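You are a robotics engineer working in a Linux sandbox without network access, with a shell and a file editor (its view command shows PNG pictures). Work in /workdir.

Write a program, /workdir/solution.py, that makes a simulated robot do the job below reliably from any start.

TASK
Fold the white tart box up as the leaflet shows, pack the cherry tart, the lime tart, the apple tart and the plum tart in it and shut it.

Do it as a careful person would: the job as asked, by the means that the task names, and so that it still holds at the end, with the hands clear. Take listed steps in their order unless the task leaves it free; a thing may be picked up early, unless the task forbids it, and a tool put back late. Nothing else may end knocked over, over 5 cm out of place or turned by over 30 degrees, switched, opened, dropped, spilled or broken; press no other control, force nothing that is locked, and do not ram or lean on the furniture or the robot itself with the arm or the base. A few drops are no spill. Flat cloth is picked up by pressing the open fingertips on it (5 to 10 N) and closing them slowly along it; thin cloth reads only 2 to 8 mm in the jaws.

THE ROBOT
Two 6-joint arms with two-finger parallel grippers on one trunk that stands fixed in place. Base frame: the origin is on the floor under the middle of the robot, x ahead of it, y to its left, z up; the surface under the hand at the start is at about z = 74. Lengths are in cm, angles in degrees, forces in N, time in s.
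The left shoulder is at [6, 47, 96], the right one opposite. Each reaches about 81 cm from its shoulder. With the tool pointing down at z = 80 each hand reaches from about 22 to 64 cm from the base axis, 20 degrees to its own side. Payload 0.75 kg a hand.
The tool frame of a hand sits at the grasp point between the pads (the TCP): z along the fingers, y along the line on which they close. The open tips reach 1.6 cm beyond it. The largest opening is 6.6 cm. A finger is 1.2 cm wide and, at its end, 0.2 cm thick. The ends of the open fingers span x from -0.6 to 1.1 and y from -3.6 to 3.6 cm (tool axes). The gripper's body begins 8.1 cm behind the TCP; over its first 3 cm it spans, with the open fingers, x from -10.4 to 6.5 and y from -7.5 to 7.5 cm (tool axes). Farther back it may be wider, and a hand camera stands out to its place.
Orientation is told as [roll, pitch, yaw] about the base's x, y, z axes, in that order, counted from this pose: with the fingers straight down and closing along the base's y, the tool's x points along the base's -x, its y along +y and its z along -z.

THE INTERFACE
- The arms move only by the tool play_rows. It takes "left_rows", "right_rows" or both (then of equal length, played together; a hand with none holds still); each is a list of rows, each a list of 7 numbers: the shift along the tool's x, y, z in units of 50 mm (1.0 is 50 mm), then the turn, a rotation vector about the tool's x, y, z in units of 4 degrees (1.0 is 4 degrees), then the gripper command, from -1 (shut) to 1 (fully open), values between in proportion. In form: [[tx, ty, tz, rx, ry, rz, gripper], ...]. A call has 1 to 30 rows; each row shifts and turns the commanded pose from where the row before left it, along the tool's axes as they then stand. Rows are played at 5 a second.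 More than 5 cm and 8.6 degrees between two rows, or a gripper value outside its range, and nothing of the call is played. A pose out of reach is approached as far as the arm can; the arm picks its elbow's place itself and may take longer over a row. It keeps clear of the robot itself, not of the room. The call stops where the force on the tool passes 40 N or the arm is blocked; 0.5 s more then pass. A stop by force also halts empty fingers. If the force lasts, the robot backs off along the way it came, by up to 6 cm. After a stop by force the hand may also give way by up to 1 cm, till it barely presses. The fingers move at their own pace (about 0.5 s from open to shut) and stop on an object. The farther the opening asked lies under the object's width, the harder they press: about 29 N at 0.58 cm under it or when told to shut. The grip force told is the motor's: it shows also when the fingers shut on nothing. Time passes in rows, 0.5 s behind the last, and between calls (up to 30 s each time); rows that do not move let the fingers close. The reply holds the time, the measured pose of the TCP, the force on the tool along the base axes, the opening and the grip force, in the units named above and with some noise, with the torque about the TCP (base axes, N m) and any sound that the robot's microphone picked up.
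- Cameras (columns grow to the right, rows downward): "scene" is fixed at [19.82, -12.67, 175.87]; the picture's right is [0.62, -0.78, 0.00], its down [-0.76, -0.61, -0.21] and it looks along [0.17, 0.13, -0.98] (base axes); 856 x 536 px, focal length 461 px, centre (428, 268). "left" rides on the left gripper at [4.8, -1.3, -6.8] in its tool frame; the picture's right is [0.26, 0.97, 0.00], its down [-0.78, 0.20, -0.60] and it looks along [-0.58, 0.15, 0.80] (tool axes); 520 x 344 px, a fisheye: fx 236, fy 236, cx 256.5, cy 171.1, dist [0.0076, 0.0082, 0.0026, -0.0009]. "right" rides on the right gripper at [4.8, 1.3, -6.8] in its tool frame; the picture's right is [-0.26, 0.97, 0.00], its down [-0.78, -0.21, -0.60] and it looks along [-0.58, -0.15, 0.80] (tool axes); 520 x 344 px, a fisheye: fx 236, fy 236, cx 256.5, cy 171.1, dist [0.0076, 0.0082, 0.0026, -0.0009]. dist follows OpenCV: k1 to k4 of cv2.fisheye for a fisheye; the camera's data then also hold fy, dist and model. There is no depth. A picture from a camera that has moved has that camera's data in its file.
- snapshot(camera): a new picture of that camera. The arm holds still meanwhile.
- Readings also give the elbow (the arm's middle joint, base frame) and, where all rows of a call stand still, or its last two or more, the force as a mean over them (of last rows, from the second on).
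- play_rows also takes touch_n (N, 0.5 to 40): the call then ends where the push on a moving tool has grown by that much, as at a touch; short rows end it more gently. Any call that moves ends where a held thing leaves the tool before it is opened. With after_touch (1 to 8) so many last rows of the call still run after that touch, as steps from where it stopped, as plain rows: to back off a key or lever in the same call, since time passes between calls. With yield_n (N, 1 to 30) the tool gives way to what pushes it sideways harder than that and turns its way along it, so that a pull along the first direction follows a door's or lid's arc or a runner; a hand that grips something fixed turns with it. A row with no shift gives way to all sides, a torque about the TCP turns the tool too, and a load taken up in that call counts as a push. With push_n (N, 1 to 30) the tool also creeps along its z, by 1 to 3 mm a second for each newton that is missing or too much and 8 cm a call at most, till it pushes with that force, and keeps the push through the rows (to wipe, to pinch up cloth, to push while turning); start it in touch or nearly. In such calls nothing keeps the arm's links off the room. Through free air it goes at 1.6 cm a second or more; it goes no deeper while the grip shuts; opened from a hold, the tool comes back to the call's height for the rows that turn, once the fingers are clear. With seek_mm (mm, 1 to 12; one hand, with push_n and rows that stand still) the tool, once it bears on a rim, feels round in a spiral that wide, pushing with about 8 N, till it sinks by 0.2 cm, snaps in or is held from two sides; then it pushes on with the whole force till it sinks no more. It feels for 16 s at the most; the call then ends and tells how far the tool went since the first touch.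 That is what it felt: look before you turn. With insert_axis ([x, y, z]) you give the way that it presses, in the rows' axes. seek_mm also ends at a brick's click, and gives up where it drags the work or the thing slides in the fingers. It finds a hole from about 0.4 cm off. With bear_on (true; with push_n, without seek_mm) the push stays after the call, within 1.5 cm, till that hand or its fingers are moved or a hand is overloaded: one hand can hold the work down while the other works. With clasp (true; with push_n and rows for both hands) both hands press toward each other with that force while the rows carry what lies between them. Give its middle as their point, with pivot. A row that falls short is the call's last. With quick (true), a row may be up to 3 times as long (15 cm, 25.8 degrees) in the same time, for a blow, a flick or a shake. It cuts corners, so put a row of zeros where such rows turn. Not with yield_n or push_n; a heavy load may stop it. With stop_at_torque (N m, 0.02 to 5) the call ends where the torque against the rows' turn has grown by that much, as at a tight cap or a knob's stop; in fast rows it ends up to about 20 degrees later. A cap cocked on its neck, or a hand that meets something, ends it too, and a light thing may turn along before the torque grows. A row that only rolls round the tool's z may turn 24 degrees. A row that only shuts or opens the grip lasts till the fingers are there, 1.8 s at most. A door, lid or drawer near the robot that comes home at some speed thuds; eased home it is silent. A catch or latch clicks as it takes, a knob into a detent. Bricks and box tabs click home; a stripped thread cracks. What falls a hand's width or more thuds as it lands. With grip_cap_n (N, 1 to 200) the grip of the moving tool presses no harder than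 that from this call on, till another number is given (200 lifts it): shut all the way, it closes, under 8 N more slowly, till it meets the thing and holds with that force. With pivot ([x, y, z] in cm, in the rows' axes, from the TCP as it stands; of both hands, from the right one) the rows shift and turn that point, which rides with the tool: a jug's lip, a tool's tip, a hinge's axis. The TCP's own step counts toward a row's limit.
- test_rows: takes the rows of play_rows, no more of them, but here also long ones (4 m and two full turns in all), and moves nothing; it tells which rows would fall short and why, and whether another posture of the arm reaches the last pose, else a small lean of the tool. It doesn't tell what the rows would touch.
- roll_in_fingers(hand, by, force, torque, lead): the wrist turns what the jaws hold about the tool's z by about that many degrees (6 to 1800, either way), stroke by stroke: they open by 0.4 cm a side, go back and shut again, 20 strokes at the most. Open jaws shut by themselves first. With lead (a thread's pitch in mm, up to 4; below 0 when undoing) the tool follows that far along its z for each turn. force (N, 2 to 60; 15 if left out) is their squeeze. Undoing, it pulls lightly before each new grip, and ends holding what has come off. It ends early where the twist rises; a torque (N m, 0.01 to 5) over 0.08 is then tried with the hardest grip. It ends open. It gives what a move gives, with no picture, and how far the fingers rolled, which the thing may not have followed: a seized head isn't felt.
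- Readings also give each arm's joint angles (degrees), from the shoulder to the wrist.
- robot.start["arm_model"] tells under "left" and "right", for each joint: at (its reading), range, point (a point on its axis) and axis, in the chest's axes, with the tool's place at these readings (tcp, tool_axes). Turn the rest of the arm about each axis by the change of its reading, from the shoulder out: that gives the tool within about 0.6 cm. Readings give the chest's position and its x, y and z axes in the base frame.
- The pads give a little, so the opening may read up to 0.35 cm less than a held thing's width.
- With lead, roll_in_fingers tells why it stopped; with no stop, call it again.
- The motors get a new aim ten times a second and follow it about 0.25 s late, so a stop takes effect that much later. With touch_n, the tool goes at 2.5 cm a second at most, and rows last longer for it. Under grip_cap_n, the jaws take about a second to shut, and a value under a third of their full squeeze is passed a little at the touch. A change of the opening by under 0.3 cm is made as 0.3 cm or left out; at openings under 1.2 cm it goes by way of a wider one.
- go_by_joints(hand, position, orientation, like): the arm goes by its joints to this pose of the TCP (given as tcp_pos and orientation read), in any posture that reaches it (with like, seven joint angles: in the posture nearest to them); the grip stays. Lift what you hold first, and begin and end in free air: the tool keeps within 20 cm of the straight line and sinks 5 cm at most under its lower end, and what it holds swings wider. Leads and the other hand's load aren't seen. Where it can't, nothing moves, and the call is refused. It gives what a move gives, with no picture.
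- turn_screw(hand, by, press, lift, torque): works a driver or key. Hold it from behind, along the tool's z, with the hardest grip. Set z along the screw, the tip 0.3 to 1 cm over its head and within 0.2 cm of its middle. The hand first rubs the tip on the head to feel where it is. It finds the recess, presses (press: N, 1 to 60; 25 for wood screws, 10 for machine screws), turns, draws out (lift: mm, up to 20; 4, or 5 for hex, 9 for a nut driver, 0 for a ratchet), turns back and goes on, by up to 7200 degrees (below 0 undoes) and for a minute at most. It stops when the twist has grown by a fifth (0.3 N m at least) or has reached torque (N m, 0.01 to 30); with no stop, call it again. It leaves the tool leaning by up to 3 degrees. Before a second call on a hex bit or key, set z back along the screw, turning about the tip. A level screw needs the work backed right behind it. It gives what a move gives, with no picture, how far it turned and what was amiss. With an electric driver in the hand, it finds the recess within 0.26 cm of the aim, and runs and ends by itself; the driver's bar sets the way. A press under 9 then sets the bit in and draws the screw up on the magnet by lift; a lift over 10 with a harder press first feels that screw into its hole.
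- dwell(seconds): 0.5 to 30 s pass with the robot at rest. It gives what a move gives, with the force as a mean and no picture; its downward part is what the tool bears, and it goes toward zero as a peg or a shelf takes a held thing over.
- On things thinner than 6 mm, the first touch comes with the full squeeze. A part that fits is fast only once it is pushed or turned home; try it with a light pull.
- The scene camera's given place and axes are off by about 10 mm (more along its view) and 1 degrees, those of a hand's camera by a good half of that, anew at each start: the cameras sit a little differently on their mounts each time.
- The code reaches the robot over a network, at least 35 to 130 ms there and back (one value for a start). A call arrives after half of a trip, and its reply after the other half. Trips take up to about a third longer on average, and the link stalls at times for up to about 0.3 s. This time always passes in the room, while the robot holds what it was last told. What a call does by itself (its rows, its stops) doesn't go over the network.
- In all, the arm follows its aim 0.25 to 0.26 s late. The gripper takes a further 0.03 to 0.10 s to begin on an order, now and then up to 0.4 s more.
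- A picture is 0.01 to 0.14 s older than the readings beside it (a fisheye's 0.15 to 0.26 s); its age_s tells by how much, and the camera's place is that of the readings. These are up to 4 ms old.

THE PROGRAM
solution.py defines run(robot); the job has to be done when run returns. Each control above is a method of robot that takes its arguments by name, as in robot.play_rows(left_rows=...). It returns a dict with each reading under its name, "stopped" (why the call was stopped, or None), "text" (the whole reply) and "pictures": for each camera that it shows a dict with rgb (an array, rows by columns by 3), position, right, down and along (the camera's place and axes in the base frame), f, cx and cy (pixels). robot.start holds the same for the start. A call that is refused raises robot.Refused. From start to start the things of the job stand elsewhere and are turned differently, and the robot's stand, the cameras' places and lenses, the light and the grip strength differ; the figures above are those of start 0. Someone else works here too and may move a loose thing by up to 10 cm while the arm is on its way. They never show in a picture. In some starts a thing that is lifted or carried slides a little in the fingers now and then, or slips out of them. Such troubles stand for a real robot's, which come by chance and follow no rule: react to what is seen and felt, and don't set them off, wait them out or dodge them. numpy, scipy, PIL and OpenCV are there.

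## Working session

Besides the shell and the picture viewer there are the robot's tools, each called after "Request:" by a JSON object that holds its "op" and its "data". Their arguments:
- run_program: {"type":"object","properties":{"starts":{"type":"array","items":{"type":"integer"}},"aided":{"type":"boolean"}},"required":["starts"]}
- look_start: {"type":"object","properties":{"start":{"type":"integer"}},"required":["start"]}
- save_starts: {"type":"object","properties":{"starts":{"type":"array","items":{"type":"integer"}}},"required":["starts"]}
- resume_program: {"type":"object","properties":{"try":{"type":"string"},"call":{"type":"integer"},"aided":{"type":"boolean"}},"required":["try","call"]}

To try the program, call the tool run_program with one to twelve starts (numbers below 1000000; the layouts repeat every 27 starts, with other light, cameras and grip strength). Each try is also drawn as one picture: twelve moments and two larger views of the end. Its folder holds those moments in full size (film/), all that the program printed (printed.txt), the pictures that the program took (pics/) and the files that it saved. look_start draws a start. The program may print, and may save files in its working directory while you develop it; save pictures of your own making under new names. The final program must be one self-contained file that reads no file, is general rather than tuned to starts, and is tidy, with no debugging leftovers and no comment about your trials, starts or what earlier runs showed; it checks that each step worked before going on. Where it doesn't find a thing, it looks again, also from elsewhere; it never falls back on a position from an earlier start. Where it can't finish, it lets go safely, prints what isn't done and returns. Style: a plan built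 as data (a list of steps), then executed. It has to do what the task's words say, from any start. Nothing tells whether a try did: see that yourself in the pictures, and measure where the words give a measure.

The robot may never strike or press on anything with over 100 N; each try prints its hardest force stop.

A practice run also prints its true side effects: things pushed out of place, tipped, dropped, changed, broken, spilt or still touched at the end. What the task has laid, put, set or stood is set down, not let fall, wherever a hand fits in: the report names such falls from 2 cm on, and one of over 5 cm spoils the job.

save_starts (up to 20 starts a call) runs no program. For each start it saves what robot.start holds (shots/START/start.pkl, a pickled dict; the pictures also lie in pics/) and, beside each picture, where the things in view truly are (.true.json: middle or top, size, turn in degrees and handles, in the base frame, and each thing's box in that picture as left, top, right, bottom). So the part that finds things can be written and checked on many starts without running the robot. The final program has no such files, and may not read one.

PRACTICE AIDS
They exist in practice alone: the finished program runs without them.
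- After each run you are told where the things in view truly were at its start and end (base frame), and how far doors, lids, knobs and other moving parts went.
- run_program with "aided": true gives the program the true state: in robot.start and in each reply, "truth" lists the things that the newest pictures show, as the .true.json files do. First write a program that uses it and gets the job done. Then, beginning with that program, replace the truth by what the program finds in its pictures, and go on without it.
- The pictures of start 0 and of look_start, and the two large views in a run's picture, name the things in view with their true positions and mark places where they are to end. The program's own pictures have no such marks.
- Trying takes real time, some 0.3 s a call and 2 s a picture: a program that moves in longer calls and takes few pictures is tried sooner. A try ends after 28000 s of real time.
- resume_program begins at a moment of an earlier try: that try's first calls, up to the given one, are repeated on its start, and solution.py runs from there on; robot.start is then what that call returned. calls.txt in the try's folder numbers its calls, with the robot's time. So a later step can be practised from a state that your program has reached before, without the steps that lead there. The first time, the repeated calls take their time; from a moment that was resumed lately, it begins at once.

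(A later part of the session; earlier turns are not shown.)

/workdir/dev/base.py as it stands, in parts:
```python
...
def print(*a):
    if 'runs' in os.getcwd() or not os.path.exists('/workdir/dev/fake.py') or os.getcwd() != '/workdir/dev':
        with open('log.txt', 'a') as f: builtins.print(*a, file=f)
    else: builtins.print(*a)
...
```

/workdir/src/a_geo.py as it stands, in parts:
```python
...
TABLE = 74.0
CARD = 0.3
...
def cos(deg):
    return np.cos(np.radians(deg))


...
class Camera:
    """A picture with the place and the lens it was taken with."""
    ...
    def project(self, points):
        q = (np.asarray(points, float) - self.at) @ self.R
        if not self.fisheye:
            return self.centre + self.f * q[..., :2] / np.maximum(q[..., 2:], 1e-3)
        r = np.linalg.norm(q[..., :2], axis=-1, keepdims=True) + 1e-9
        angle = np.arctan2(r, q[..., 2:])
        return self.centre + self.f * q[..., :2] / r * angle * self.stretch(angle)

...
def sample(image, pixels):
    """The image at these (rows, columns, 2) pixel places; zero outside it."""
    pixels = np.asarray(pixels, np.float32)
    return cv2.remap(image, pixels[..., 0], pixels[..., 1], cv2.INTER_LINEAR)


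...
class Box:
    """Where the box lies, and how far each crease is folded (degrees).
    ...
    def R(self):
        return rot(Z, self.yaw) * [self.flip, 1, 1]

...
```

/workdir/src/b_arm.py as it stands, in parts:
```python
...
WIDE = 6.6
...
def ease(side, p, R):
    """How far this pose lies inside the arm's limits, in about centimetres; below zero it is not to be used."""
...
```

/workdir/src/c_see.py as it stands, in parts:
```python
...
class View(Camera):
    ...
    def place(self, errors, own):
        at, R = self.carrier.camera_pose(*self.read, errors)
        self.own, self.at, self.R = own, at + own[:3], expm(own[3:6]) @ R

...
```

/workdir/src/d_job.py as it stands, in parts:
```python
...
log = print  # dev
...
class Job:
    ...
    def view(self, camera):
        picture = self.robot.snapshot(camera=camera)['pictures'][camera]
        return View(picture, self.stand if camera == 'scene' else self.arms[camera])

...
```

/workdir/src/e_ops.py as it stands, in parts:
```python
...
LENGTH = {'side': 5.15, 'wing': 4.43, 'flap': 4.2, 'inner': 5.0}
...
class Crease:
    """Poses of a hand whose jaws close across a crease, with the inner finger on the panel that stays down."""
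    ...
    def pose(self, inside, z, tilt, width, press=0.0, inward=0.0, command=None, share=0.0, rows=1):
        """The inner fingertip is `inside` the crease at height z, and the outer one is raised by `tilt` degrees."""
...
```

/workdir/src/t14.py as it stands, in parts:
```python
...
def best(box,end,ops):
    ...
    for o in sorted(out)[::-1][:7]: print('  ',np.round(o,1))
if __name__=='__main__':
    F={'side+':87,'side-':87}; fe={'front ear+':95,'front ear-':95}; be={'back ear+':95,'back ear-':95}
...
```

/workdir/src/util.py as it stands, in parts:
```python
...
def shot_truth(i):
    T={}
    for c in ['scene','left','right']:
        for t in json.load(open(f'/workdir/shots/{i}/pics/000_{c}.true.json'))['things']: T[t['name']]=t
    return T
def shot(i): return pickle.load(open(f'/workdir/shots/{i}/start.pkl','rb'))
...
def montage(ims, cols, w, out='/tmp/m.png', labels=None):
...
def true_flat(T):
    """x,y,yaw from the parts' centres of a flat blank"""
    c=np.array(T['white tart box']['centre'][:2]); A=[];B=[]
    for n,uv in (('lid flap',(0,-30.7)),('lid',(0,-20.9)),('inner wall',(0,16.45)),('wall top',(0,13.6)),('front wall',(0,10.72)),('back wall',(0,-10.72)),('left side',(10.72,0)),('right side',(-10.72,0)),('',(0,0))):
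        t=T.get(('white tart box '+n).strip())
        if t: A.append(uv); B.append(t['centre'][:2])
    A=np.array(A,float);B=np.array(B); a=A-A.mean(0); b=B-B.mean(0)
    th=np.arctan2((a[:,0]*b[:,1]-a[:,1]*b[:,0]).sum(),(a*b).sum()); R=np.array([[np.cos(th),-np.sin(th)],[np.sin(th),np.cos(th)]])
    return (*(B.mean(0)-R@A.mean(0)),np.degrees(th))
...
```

```bash
cd /workdir/src; ls ../shots | tr '\n' ' '; echo; python3 - <<'E'
from util import *
for i in range(27):
    T=shot_truth(i)
    s=f'{i:2d} {np.round(true_flat(T),0)} '
    for n in ('cherry','apple','lime','plum'):
        t=T.get(n+' tart'); s+=f"{n[0]}{np.round(t['centre'][:2],0) if t else None} "
    l=T.get('tart box leaflet'); s+=f"leaf{np.round(l['centre'][:2],0) if l else None}"
    near=[(n,np.round(t['centre'][:2],0).tolist()) for n,t in T.items() if 'tart' not in n and 'centre' in t and t['centre'][2]>73 and -46<t['centre'][1]<41 and t['centre'][0]<75]
    print(s.replace('. ',' ').replace('.]',']'),near)
print(T['cherry tart']); print(T['tart box leaflet']); print([n for n in T if 'tart box' not in n])
E
ls ../pics | head; python3 -c "
from util import *
montage([shot(i)['pictures']['scene']['rgb'] for i in (0,2,5,7,11,15)],3,640,labels=(0,2,5,7,11,15))"
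```

```text
0 1 10 11 12 13 14 15 16 17 18 19 2 20 21 22 23 24 25 26 3 4 5 6 7 8 9 
 0 [48 13  4] c[44 38] a[30 34] l[ 34 -30] p[ 59 -30] leafNone []
 1 [ 46  -3 -13] c[38 24] a[50 24] l[ 34 -40] p[ 70 -31] leafNone []
 2 [ 48   7 -31] c[49 32] a[61 37] l[ 36 -31] p[ 63 -28] leafNone []
 3 [ 42   6 -14] c[39 33] a[65 19] l[ 47 -30] p[ 57 -31] leafNone []
 4 [ 44  -1 -21] c[36 21] a[62 28] l[ 37 -41] p[ 54 -35] leafNone []
 5 [ 50   1 -10] c[36 22] a[33 30] l[ 38 -39] p[ 58 -40] leafNone []
 6 [47  2 18] c[47 31] a[62 28] l[ 39 -31] p[ 70 -26] leafNone []
 7 [49  2 -9] c[38 22] a[58 30] l[ 40 -38] p[ 59 -31] leafNone []
 8 [51  0 -5] c[36 28] a[47 25] l[ 66 -33] p[ 39 -38] leafNone [('drain bung', [47.0, 37.0])]
 9 [ 42   9 -27] c[38 33] a[50 31] l[ 37 -37] p[ 64 -34] leafNone []
10 [40 -2 26] c[33 34] a[44 30] l[ 36 -34] p[ 56 -37] leafNone []
11 [47 -0 14] c[40 27] a[66 15] l[ 37 -30] p[ 58 -39] leafNone []
12 [ 45   2 -29] c[31 29] a[68 19] l[ 45 -34] p[ 55 -35] leafNone []
13 [ 39   5 -14] c[36 32] a[68 19] l[ 40 -32] p[ 51 -27] leafNone []
14 [48  9  4] c[39 33] a[67 24] l[ 48 -30] p[ 58 -34] leafNone []
15 [  50   -4 -174] c[39 34] a[68 30] l[ 41 -38] p[ 53 -35] leafNone []
16 [49  0 10] c[42 28] a[60 24] l[ 44 -40] p[ 54 -40] leafNone []
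17 [ 44   0 -24] c[49 29] a[65 17] l[ 54 -28] p[ 66 -23] leafNone []
18 [45  2 17] c[32 28] a[48 28] l[ 38 -42] p[ 36 -34] leafNone [('drain bung', [47.0, 37.0]), ('press spindle', [53.0, 37.0])]
19 [46  1 -1] c[32 31] a[50 28] l[ 30 -33] p[ 63 -31] leafNone []
20 [49  2 10] c[43 28] a[54 28] l[ 43 -33] p[ 63 -38] leafNone []
21 [ 47   4 -29] c[39 32] a[54 30] l[ 45 -30] p[ 72 -29] leafNone []
22 [ 46   6 -10] c[41 32] a[66 24] l[ 35 -39] p[ 37 -30] leafNone []
23 [48 -1 15] c[48 33] a[64 30] l[ 43 -35] p[ 70 -33] leafNone []
24 [40  5 25] c[34 32] a[58 23] l[ 38 -34] p[ 50 -34] leafNone []
25 [42 -8 32] c[36 24] a[57 23] l[ 35 -35] p[ 51 -40] leafNone []
26 [ 42  -0 -22] c[40 26] a[49 24] l[ 38 -39] p[ 47 -37] leafNone []
{'name': 'cherry tart', 'centre': [40.4, 25.7, 74.9], 'size': [5.3, 5.3, 1.8], 'yaw': 100.0, 'tilt': 0, 'foot_top_z': [74.0, 75.8], 'box': [513, 58, 520, 74]}
(1920, 800)Traceback (most recent call last):
  File "<stdin>", line 10, in <module>
KeyError: 'tart box leaflet'
```

View /tmp/m.png

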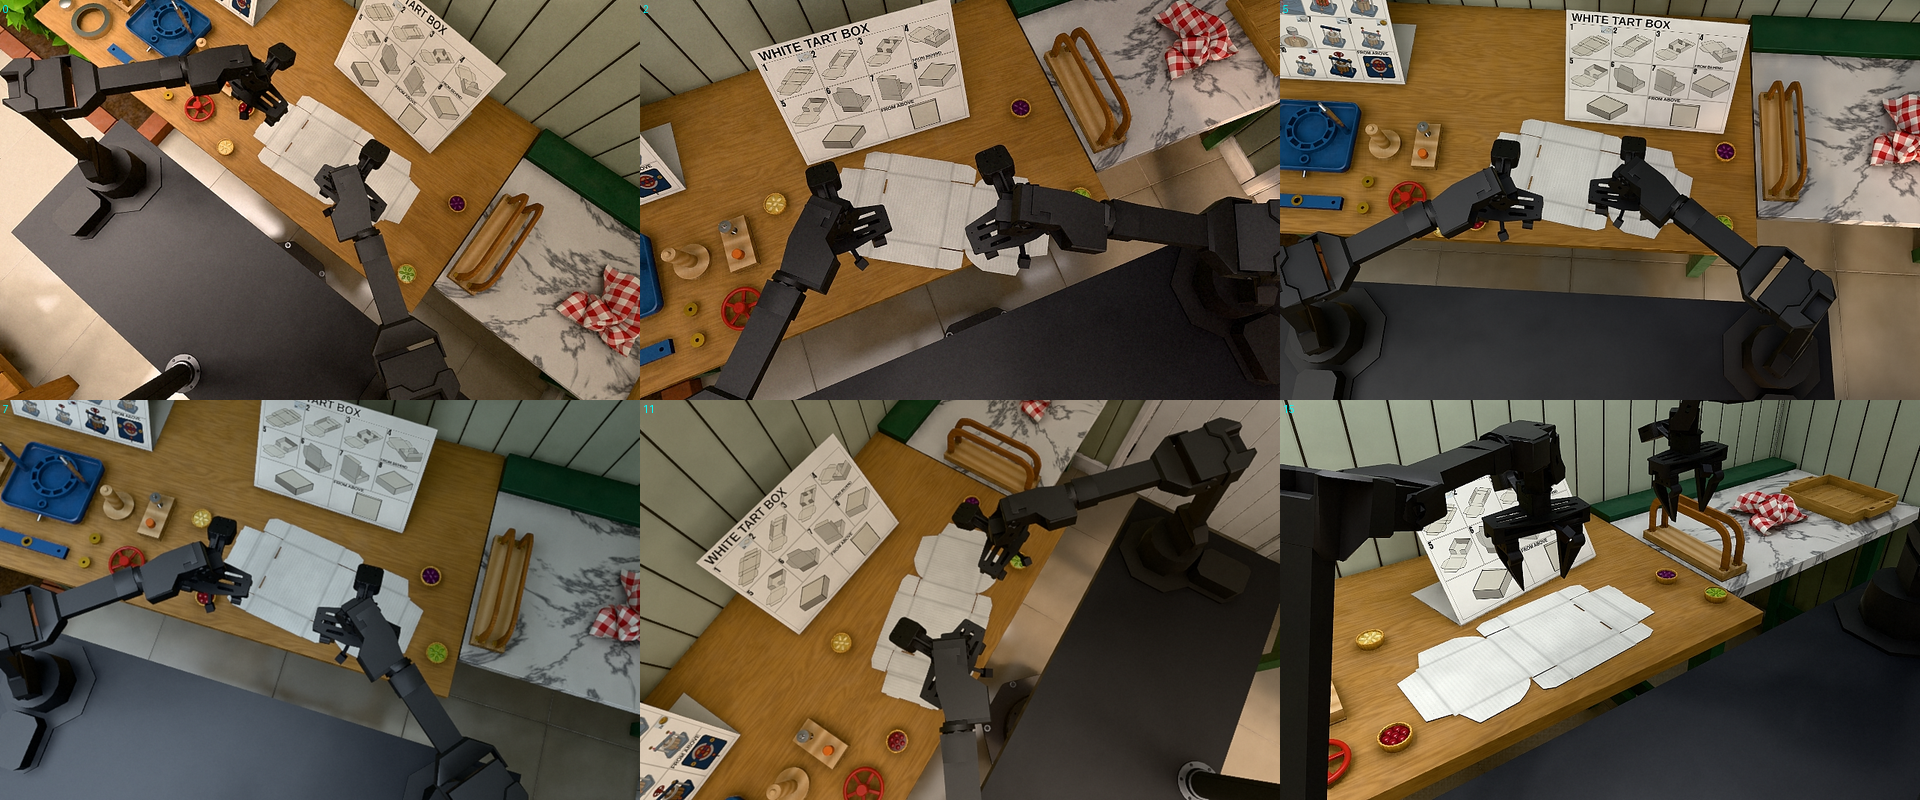

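```bash
cd /workdir/src; cat > t18.py <<'E'
from util import *
from a_geo import *
def patch(pic,c,half=5,n=64,z=75.7):
    cam=Camera(pic); t=np.linspace(half,-half,n); x,y=np.meshgrid(c[0]+t,c[1]+t,indexing='ij')
    px=cam.project(np.stack([x,y,np.full_like(x,z)],-1)); return sample(pic['rgb'],px),px
if __name__=='__main__':
    ims=[]
    for n in ('cherry','apple','lime','plum'):
        for cam in ('scene','left' if n in('cherry','apple') else 'right'):
            for i in range(27):
                ims.append(patch(shot(i)['pictures'][cam],shot_truth(i)[n+' tart']['centre'])[0])
    montage(ims,27,70)
E
python3 t18.py
```

```text
(1890, 560)
```

View /tmp/m.png

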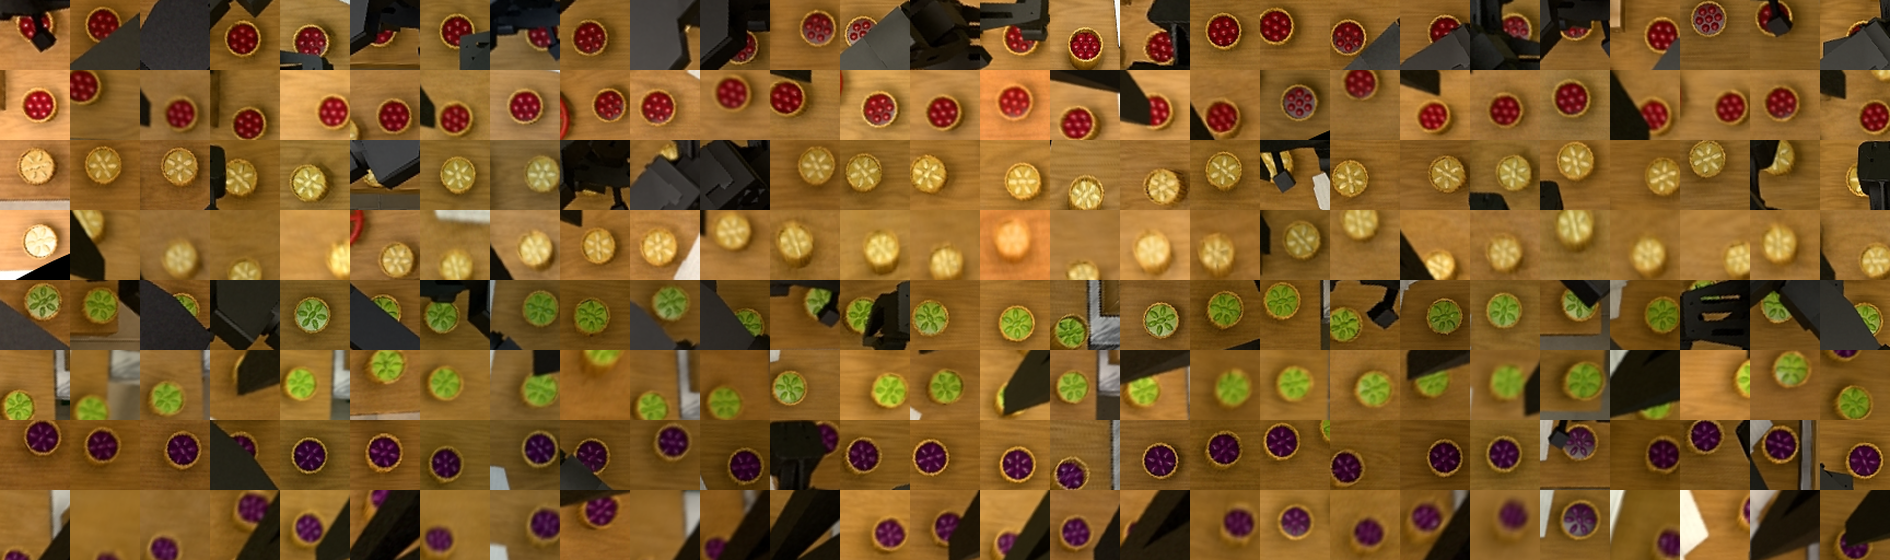

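```bash
cd /workdir/src; python3 - <<'E'
from util import *
from a_geo import *
import collections
D=collections.defaultdict(list)
for i in range(27):
    for n,t in shot_truth(i).items():
        if 'tart' not in n or 'leaf' in n: D[n].append((*t['centre'],*t.get('size',(0,0,0))))
for n,v in D.items(): v=np.array(v); print(n,len(v),v.min(0)[:3],v.max(0)[:3],v[0,3:])
ims=[]
for i in (0,2,3,8,11,12,17,18,21,22,25,15):
    pic=shot(i)['pictures']['scene']; cam=Camera(pic)
    x,y=np.meshgrid(np.arange(90,18,-.2),np.arange(60,-60,-.2),indexing='ij')
    im=sample(pic['rgb'],cam.project(np.stack([x,y,np.full_like(x,74)],-1))).copy()
    for gx in range(20,90,10):
        for gy in range(-50,60,10): cv2.circle(im,(int((60-gy)*5),int((90-gx)*5)),2,(0,255,255) if gx==40 or gy==0 else (255,255,255),-1)
    ims.append(im)
montage(ims,3,600,labels=(0,2,3,8,11,12,17,18,21,22,25,15))
E
```

```text
drain bung 2 [46.8 37.  77.1] [46.8 37.  77.1] [2.2 2.2 2.8]
press spindle 1 [52.8 37.  78.3] [52.8 37.  78.3] [2.8 2.8 7.6]
hand wheel 1 [40.3 44.8 75.7] [40.3 44.8 75.7] [10.  10.1  3.4]
(1800, 1440)
```

View /tmp/m.png

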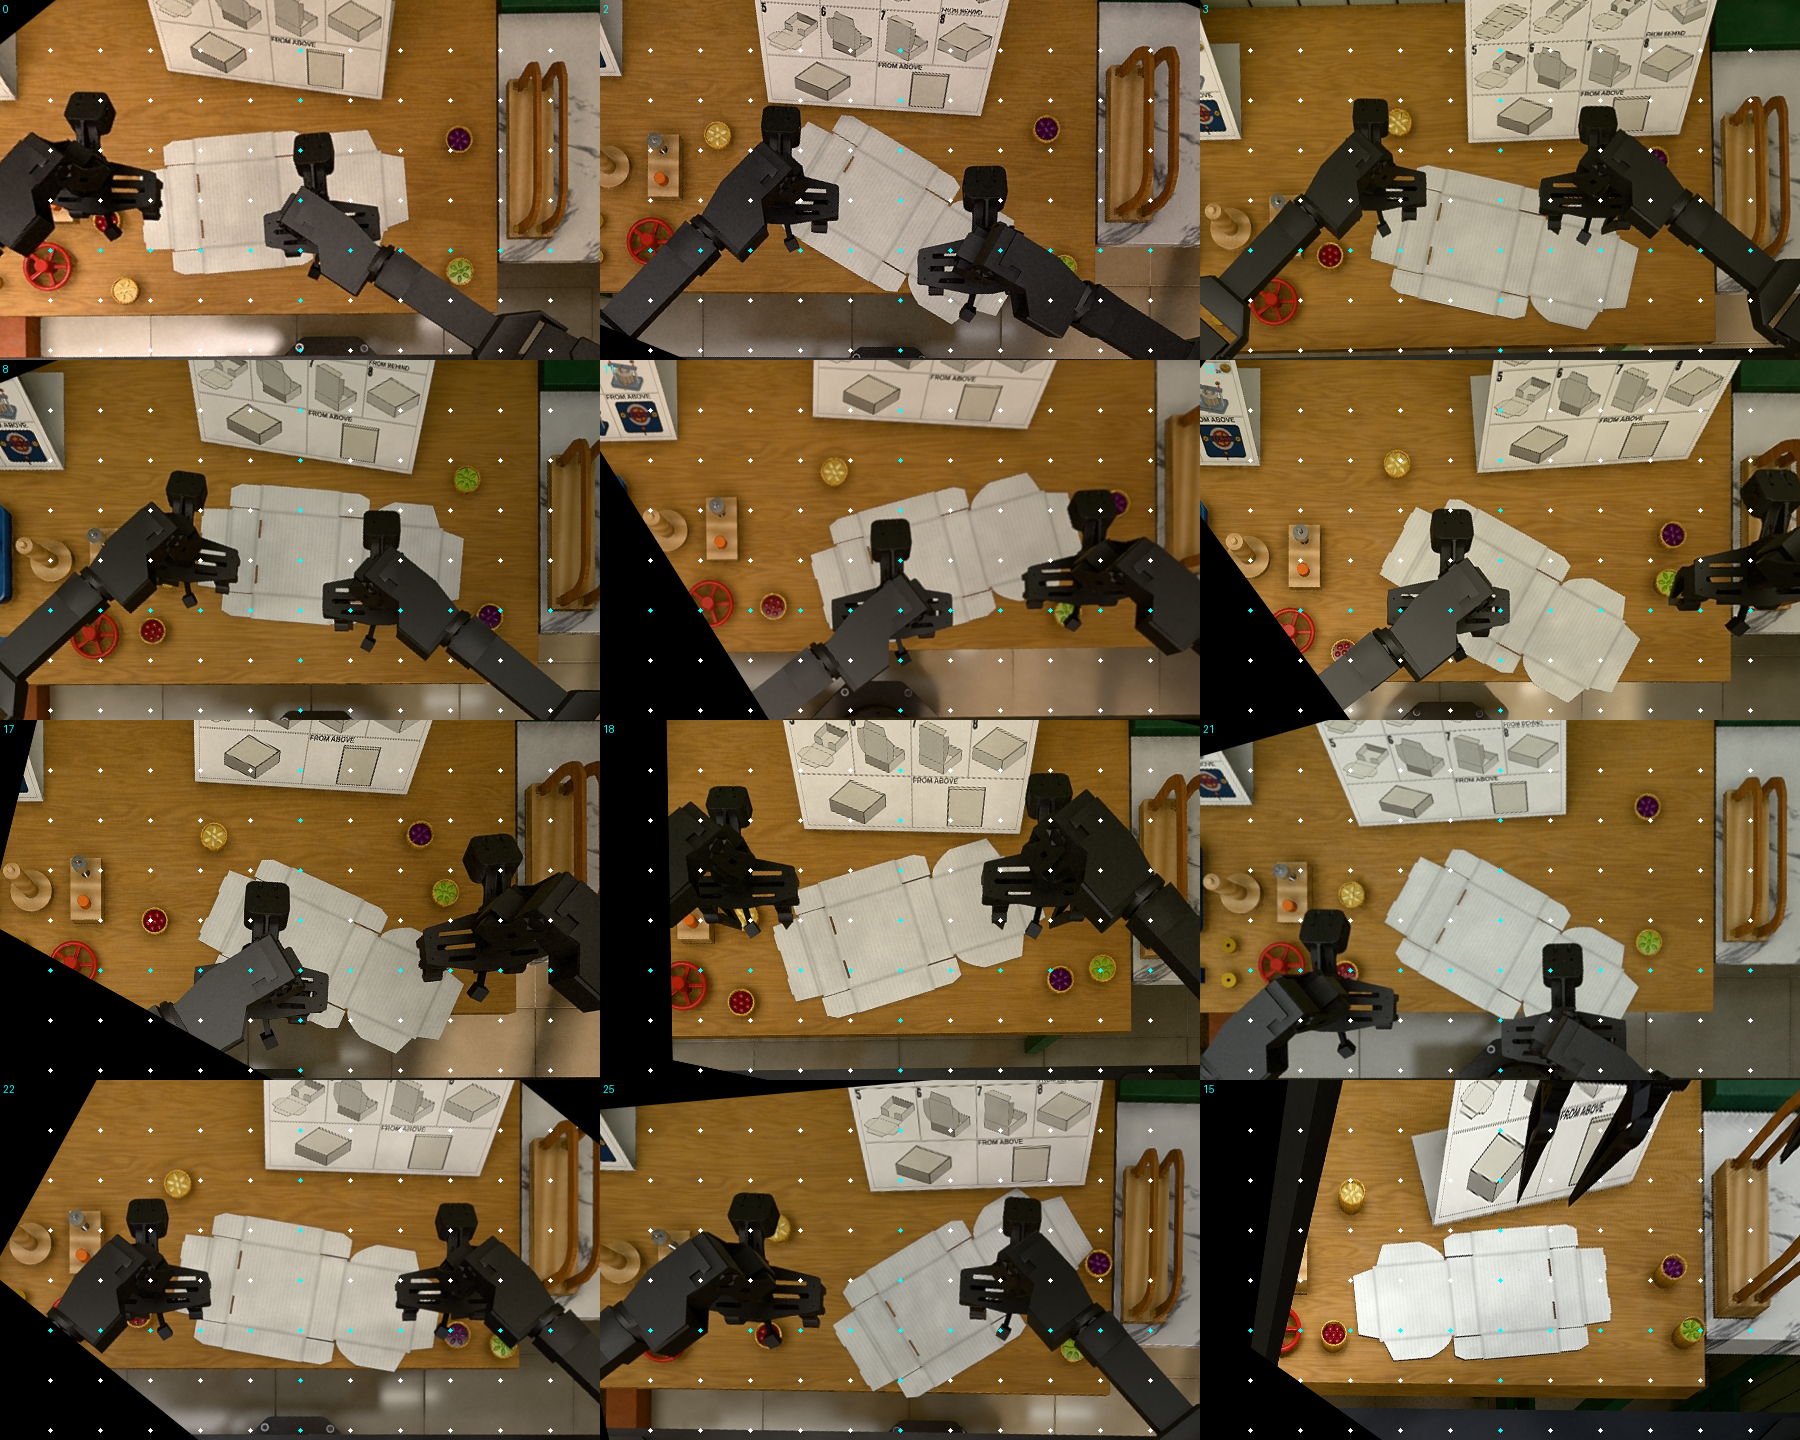

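```bash
cd /workdir/src; cat > t19.py <<'E'
from util import *
from c_see import *
CELL=0.25
GX,GY=np.meshgrid(np.arange(18,84,CELL),np.arange(-52,52,CELL),indexing='ij')
def tint(cam,z=75.6):
    px=cam.project(np.stack([GX,GY,np.full_like(GX,z)],-1))
    rgb=sample(cv2.GaussianBlur(cam.rgb.astype(np.float32),(0,0),.7),px)
    r,g,b=rgb.transpose(2,0,1)+4
    wood=((g/r>.5)&(g/r<.85)&(b/r<.5)&(r>50)).astype(np.float32)
    L=np.log(rgb+12)
    blur=lambda a:cv2.GaussianBlur(a,(0,0),4/CELL)
    ref=blur(L*wood[...,None])/(blur(wood)[...,None]+1e-4)
    return rgb,L-ref,wood
if __name__=='__main__':
  for n in ('cherry','apple','lime','plum'):
    out=[]
    for i in range(27):
        for c in ('scene','left' if n in('cherry','apple') else 'right'):
            rgb,D,wood=tint(Camera(shot(i)['pictures'][c])); t=shot_truth(i)[n+' tart']['centre']
            k=np.zeros((17,17),np.float32); cv2.circle(k,(8,8),7,1,-1); k/=k.sum()
            M=cv2.filter2D(D,-1,k); dark=cv2.filter2D((rgb.max(-1)<45).astype(np.float32),-1,k)
            w={'cherry':(1,-1.5,.5),'apple':(0,1,.5),'lime':(-1,1,0),'plum':(0,-1,1)}[n]
            s=M@np.array(w,np.float32); s[(np.hypot(GX-t[0],GY-t[1])>3.5)]=-9
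            a=np.unravel_index(s.argmax(),s.shape)
            grey=cv2.filter2D((np.ptp(rgb,axis=-1)<.25*rgb.max(-1)+6).astype(np.float32),-1,k)
            if grey[a]<.1: out.append((i,c=='scene',*M[a]))
    out=np.array(out); print(n,len(out)); v=out[:,2:]
    f=np.c_[v[:,0],v[:,1]-v[:,0],v[:,2]-v[:,0]]
    print(np.percentile(f,[0,5,25,50,75,95,100],axis=0).T)
E
python3 t19.py
```

```text
cherry 43
[[-0.88 -0.32 -0.27 -0.25 -0.23 -0.2  -0.19]
 [-1.41 -1.29 -1.19 -1.11 -1.03 -0.62 -0.57]
 [-0.53 -0.52 -0.47 -0.43 -0.35  0.04  0.16]]
apple 50
[[-0.19  0.1   0.22  0.25  0.28  0.31  0.34]
 [ 0.01  0.08  0.14  0.15  0.15  0.17  0.17]
 [-0.06  0.14  0.26  0.29  0.34  0.37  0.39]]
lime 46
[[-1.18 -0.22 -0.11 -0.09 -0.06 -0.02  0.02]
 [ 0.16  0.21  0.45  0.48  0.49  0.5   0.51]
 [-0.21 -0.11 -0.05  0.01  0.19  0.42  0.57]]
plum 46
[[-0.86 -0.76 -0.63 -0.6  -0.54 -0.38 -0.1 ]
 [-0.94 -0.91 -0.84 -0.73 -0.56 -0.27 -0.07]
 [ 0.15  0.62  0.84  0.94  1.04  1.14  1.24]]
```

```bash
cd /workdir/src; cat > d_tart.py <<'E'
from c_see import *  # dev


# ---------------------------------------------------------------- seeing the tarts

TARTS = ('cherry', 'lime', 'apple', 'plum')
TART_RADIUS, TART_HEIGHT, FILLING = 2.65, 1.8, 1.6


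def ramp(value, low, high):
    return np.clip((value - low) / (high - low), 0, 1)


class Ground:
    """A grid of places on the table."""

    def __init__(self, low, high, cell):
        self.cell = cell
        self.places = np.stack(np.meshgrid(*(np.arange(a, b, cell) for a, b in zip(low, high)), indexing='ij'), axis=-1)

    def seen(self, view, image, z):
        """What a picture shows at height z over each place."""
        heights = np.full_like(self.places[..., :1], TABLE + z)
        return sample(image, view.project(np.concatenate([self.places, heights], axis=-1)))

    def mean(self, image, inner, outer):
        """The mean of a map over a ring about each place."""
        steps = np.arange(-int(outer / self.cell) - 1, int(outer / self.cell) + 2) * self.cell
        radius = np.hypot(*np.meshgrid(steps, steps))
        ring = ((radius >= inner) & (radius <= outer)).astype(np.float32)
        return cv2.filter2D(image.astype(np.float32), -1, ring / ring.sum(), borderType=cv2.BORDER_CONSTANT)

    def tints(self, view, z):
        """Brightness, greenness and blueness as against the wood round about, and where there is a picture."""
        rgb = self.seen(view, cv2.GaussianBlur(view.rgb.astype(np.float32), (0, 0), 0.7), z)
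        red, green, blue = rgb.transpose(2, 0, 1) + 4
        wood = ((green > 0.5 * red) & (green < 0.85 * red) & (blue < 0.5 * red) & (red > 50)).astype(np.float32)
        logs = np.log(rgb + 12)
        around = cv2.GaussianBlur(np.dstack([logs * wood[..., None], wood]), (0, 0), 4 / self.cell)
        red, green, blue = (logs - around[..., :3] / (around[..., 3:] + 1e-4)).transpose(2, 0, 1)
        return red, green - red, blue - red, (rgb.max(axis=-1) > 0) & (around[..., 3] > 0.08)

    def fillings(self, view, z=0.0):
        """For each tart, how much each place looks like its filling; and how much like bare table."""
        light, green, blue, shown = self.tints(view, z + FILLING)
        berry = ramp(-green, 0.1, 0.35)
        looks = {'cherry': berry * ramp(blue + green / 2, 0.2, 0),
                 'plum': ramp(0.3 * blue - green, 0.2, 0.5) * ramp(blue + green / 2, 0.1, 0.3),
                 'lime': ramp(green - blue / 3, 0.12, 0.28) * ramp(light, -0.7, -0.5),
                 'apple': (ramp(light + green, 0.1, 0.26) * ramp(blue, 0.85, 0.65) * ramp(green, 0.33, 0.26)
                           * ramp(green - blue / 5, -0.01, 0.04))}
        bare = ramp(np.abs(green), 0.16, 0.08) * ramp(np.abs(blue), 0.35, 0.2) * ramp(np.abs(light), 0.5, 0.3)
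        return {name: look * shown for name, look in looks.items()}, bare * shown

    def likeness(self, view):
        """For each tart, how well it would explain the picture at each place."""
        looks, bare = self.fillings(view)
        lone = ramp(self.mean(bare, 3.2, 4.4), 0.1, 0.5)
        return {name: (self.mean(look, 0, 2.0) - 2 * self.mean(look, 3.2, 4.4)) * lone for name, look in looks.items()}


TABLETOP = Ground((18, -52), (84, 52), 0.25)
E
cat > t20.py <<'E'
from util import *
from d_tart import *
G=TABLETOP; R={n:[] for n in TARTS}; F={n:[] for n in TARTS}
t0=time.time()
for i in range(27):
    T=shot_truth(i)
    for c in ('scene','left','right'):
        cam=Camera(shot(i)['pictures'][c]); L=G.likeness(cam)
        for n in TARTS:
            d=np.linalg.norm(G.places-T[n+' tart']['centre'][:2],axis=-1)
            if c=='scene' or (c=='left')==(n in('cherry','apple')): R[n].append(L[n][d<4].max())
            s=np.where(d>7,L[n],-1); a=np.unravel_index(s.argmax(),s.shape); F[n].append((round(float(s[a]),2),i,c,G.places[a].tolist()))
print((time.time()-t0)/81)
for n in TARTS:
    print(n,np.array(R[n]).reshape(-1,2).T.round(1)); print('  false',sorted(F[n])[::-1][:6])
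E
python3 t20.py
```

```text
0.09072062998642157
cherry [[0.7 1.  0.  1.  1.  0.3 0.9 0.6 1.  0.  0.4 0.8 0.4 0.  0.7 1.  0.5 1.  1.  1.  0.6 0.4 0.2 1.  0.7 0.5 0.1]
 [1.  0.9 1.  1.  1.  1.  1.  1.  1.  1.  1.  1.  1.  1.  1.  1.  0.8 1.  0.6 1.  1.  1.  1.  1.  1.  1.  1. ]]
  false [(0.87, 24, 'right', [35.75, 23.75]), (0.64, 16, 'right', [40.5, 37.25]), (0.56, 2, 'right', [39.75, 48.75]), (0.5, 8, 'left', [45.25, 37.5]), (0.49, 16, 'scene', [50.0, 37.75]), (0.49, 9, 'scene', [39.75, 44.5])]
lime [[0.9 0.9 0.4 0.  0.8 0.5 1.  1.  1.  0.9 0.6 0.6 0.8 1.  1.  0.9 0.9 1.  1.  1.  1.  1.  0.5 1.  0.2 0.5 0.6]
 [1.  1.  1.  0.  1.  1.  1.  1.  0.3 1.  1.  0.9 1.  1.  0.2 1.  1.  1.  1.  1.  0.9 1.  1.  0.5 0.2 1.  1. ]]
  false [(0.74, 24, 'right', [39.25, -41.25]), (0.69, 8, 'right', [72.5, -35.0]), (0.5, 12, 'left', [38.0, 49.0]), (0.5, 11, 'left', [36.25, -23.0]), (0.49, 16, 'left', [35.5, 49.75]), (0.47, 5, 'left', [33.0, 47.25])]
apple [[ 1.   0.9  1.   1.   1.   0.   1.   1.   0.   0.2 -0.   1.   1.   1.   1.   1.   1.   1.   0.4  0.9  1.   1.   1.   1.   1.   0.7  0.3]
 [ 0.9  0.8  1.   0.9  0.8  1.   1.   1.   1.   1.   1.   1.   1.   1.   1.   0.8  1.   1.   1.   1.   0.9  1.   1.   1.   0.9  1.   1. ]]
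  false [(0.5, 22, 'left', [33.25, 48.75]), (0.48, 26, 'scene', [31.75, 49.5]), (0.48, 0, 'left', [29.0, 49.0]), (0.46, 25, 'left', [27.5, 48.75]), (0.46, 21, 'left', [31.25, 46.75]), (0.45, 7, 'scene', [53.25, 48.75])]
plum [[1.  0.9 1.  0.3 1.  1.  0.9 1.  0.9 0.9 1.  0.6 0.9 1.  0.9 0.8 1.  1.  1.  1.  1.  0.9 0.8 1.  0.9 0.7 1. ]
 [0.1 0.2 0.7 1.  0.9 0.5 0.7 0.9 0.9 0.  0.6 0.  0.8 0.7 0.4 0.8 0.  0.9 0.9 0.9 0.9 0.8 0.8 0.7 0.  0.  0.6]]
  false [(0.95, 24, 'right', [52.75, -40.5]), (0.58, 9, 'right', [56.75, -32.25]), (0.51, 0, 'right', [52.5, -27.25]), (0.49, 4, 'left', [51.75, -42.0]), (0.45, 1, 'right', [63.25, -31.75]), (0.36, 20, 'left', [58.5, -32.25])]
```

```bash
cd /workdir/src; cat t17.py; cat > t17.py <<'E'
from e_ops import *
import sys
def tilts(box,name,end,station,angle):
    side='left' if end==box.flip else 'right'; length=LENGTH[name.strip('+-')]; inside=min(WIDE-.6-length*cos(angle),length); best=(0,0,0)
    for finger in (1,-1):
      for lean in ((0,-9,9,-18,18) if angle>30 else (0,)):
        c=Crease(box,name,station,finger,lean)
        for t in range(20,49,4):
            e=min(ease(side,p.p,p.R) for p in (c.pose(inside,CARD,0,WIDE),c.pose(inside,CARD,t,5),c.pose(inside,CARD,t,1.5)))
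            if e>0.3 and t>best[0]: best=(t,finger,lean)
    return best[0]
for x in (38,39.5,41,42.5,44):
  for y in (0,2,4):
    b=Box(x,y,0); print(x,y,{n:[tilts(b,n,e,s,a) for a in (0,31,70)] for n,e,s in (('side+',1,5),('side-',1,5),('wing+',-1,-21),('wing-',-1,-21),('flap',-1,0),('inner',1,0))})
E
python3 t17.py
```

```text
from e_ops import *
# ease of strokes by box place
for name,end,station in (('inner',1,0),('side+',1,6.5),('side-',1,5),('wing+',-1,-21),('wing-',-1,-21),('flap',-1,0)):
  print(name)
  for y in (0,2,4,6):
    row=[]
    for x in (36,37,38,39,40,41,42,43,44):
      box=Box(x,y,0); side='left' if end>0 else 'right'
      best=None
      for tilt in (44,40,36,32):
        e=max(min(ease(side,p.p,p.R) for p in (c.pose(1,CARD,0,WIDE),c.pose(1,CARD,tilt,5),c.pose(4,CARD,0,WIDE),c.pose(4,CARD,tilt,1.5))) for f in (1,-1) for lean in (0,) for c in [Crease(box,name,station,f,lean)])
        if e>0.3 or tilt==32: best=f'{tilt}:{e:4.1f}'; break
      row.append(best)
    print('  y',y,*row)
38 0 {'side+': [0, 48, 48], 'side-': [44, 48, 48], 'wing+': [48, 48, 48], 'wing-': [48, 48, 48], 'flap': [48, 48, 48], 'inner': [40, 48, 44]}
38 2 {'side+': [48, 48, 48], 'side-': [48, 48, 48], 'wing+': [48, 48, 48], 'wing-': [48, 48, 48], 'flap': [48, 48, 48], 'inner': [48, 48, 48]}
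38 4 {'side+': [48, 48, 48], 'side-': [48, 48, 48], 'wing+': [48, 48, 48], 'wing-': [48, 48, 48], 'flap': [48, 48, 48], 'inner': [48, 48, 48]}
39.5 0 {'side+': [0, 48, 48], 'side-': [40, 48, 48], 'wing+': [48, 48, 48], 'wing-': [48, 48, 48], 'flap': [48, 48, 48], 'inner': [40, 48, 40]}
39.5 2 {'side+': [48, 48, 48], 'side-': [44, 48, 48], 'wing+': [48, 48, 48], 'wing-': [48, 48, 48], 'flap': [48, 48, 48], 'inner': [44, 48, 48]}
39.5 4 {'side+': [48, 48, 48], 'side-': [48, 48, 48], 'wing+': [48, 48, 48], 'wing-': [48, 48, 48], 'flap': [48, 48, 48], 'inner': [48, 48, 48]}
41 0 {'side+': [0, 48, 48], 'side-': [36, 48, 44], 'wing+': [48, 48, 48], 'wing-': [48, 48, 48], 'flap': [48, 48, 48], 'inner': [36, 44, 40]}
41 2 {'side+': [0, 48, 48], 'side-': [40, 48, 48], 'wing+': [48, 48, 48], 'wing-': [48, 48, 48], 'flap': [48, 48, 48], 'inner': [40, 48, 44]}
41 4 {'side+': [48, 48, 48], 'side-': [48, 48, 48], 'wing+': [48, 48, 48], 'wing-': [48, 48, 48], 'flap': [48, 48, 48], 'inner': [48, 48, 48]}
42.5 0 {'side+': [0, 48, 48], 'side-': [32, 44, 40], 'wing+': [48, 48, 48], 'wing-': [48, 48, 48], 'flap': [48, 48, 48], 'inner': [32, 44, 36]}
42.5 2 {'side+': [0, 48, 48], 'side-': [40, 48, 44], 'wing+': [48, 48, 48], 'wing-': [48, 48, 48], 'flap': [48, 48, 48], 'inner': [40, 48, 40]}
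42.5 4 {'side+': [0, 48, 48], 'side-': [44, 48, 48], 'wing+': [48, 48, 48], 'wing-': [48, 48, 48], 'flap': [48, 48, 48], 'inner': [44, 48, 48]}
44 0 {'side+': [0, 0, 48], 'side-': [28, 44, 36], 'wing+': [48, 48, 48], 'wing-': [48, 48, 48], 'flap': [48, 48, 48], 'inner': [32, 40, 36]}
44 2 {'side+': [0, 48, 48], 'side-': [36, 44, 40], 'wing+': [48, 48, 48], 'wing-': [48, 48, 48], 'flap': [48, 48, 48], 'inner': [36, 44, 40]}
44 4 {'side+': [0, 48, 48], 'side-': [40, 48, 44], 'wing+': [48, 48, 48], 'wing-': [48, 48, 48], 'flap': [48, 48, 48], 'inner': [40, 48, 44]}
```

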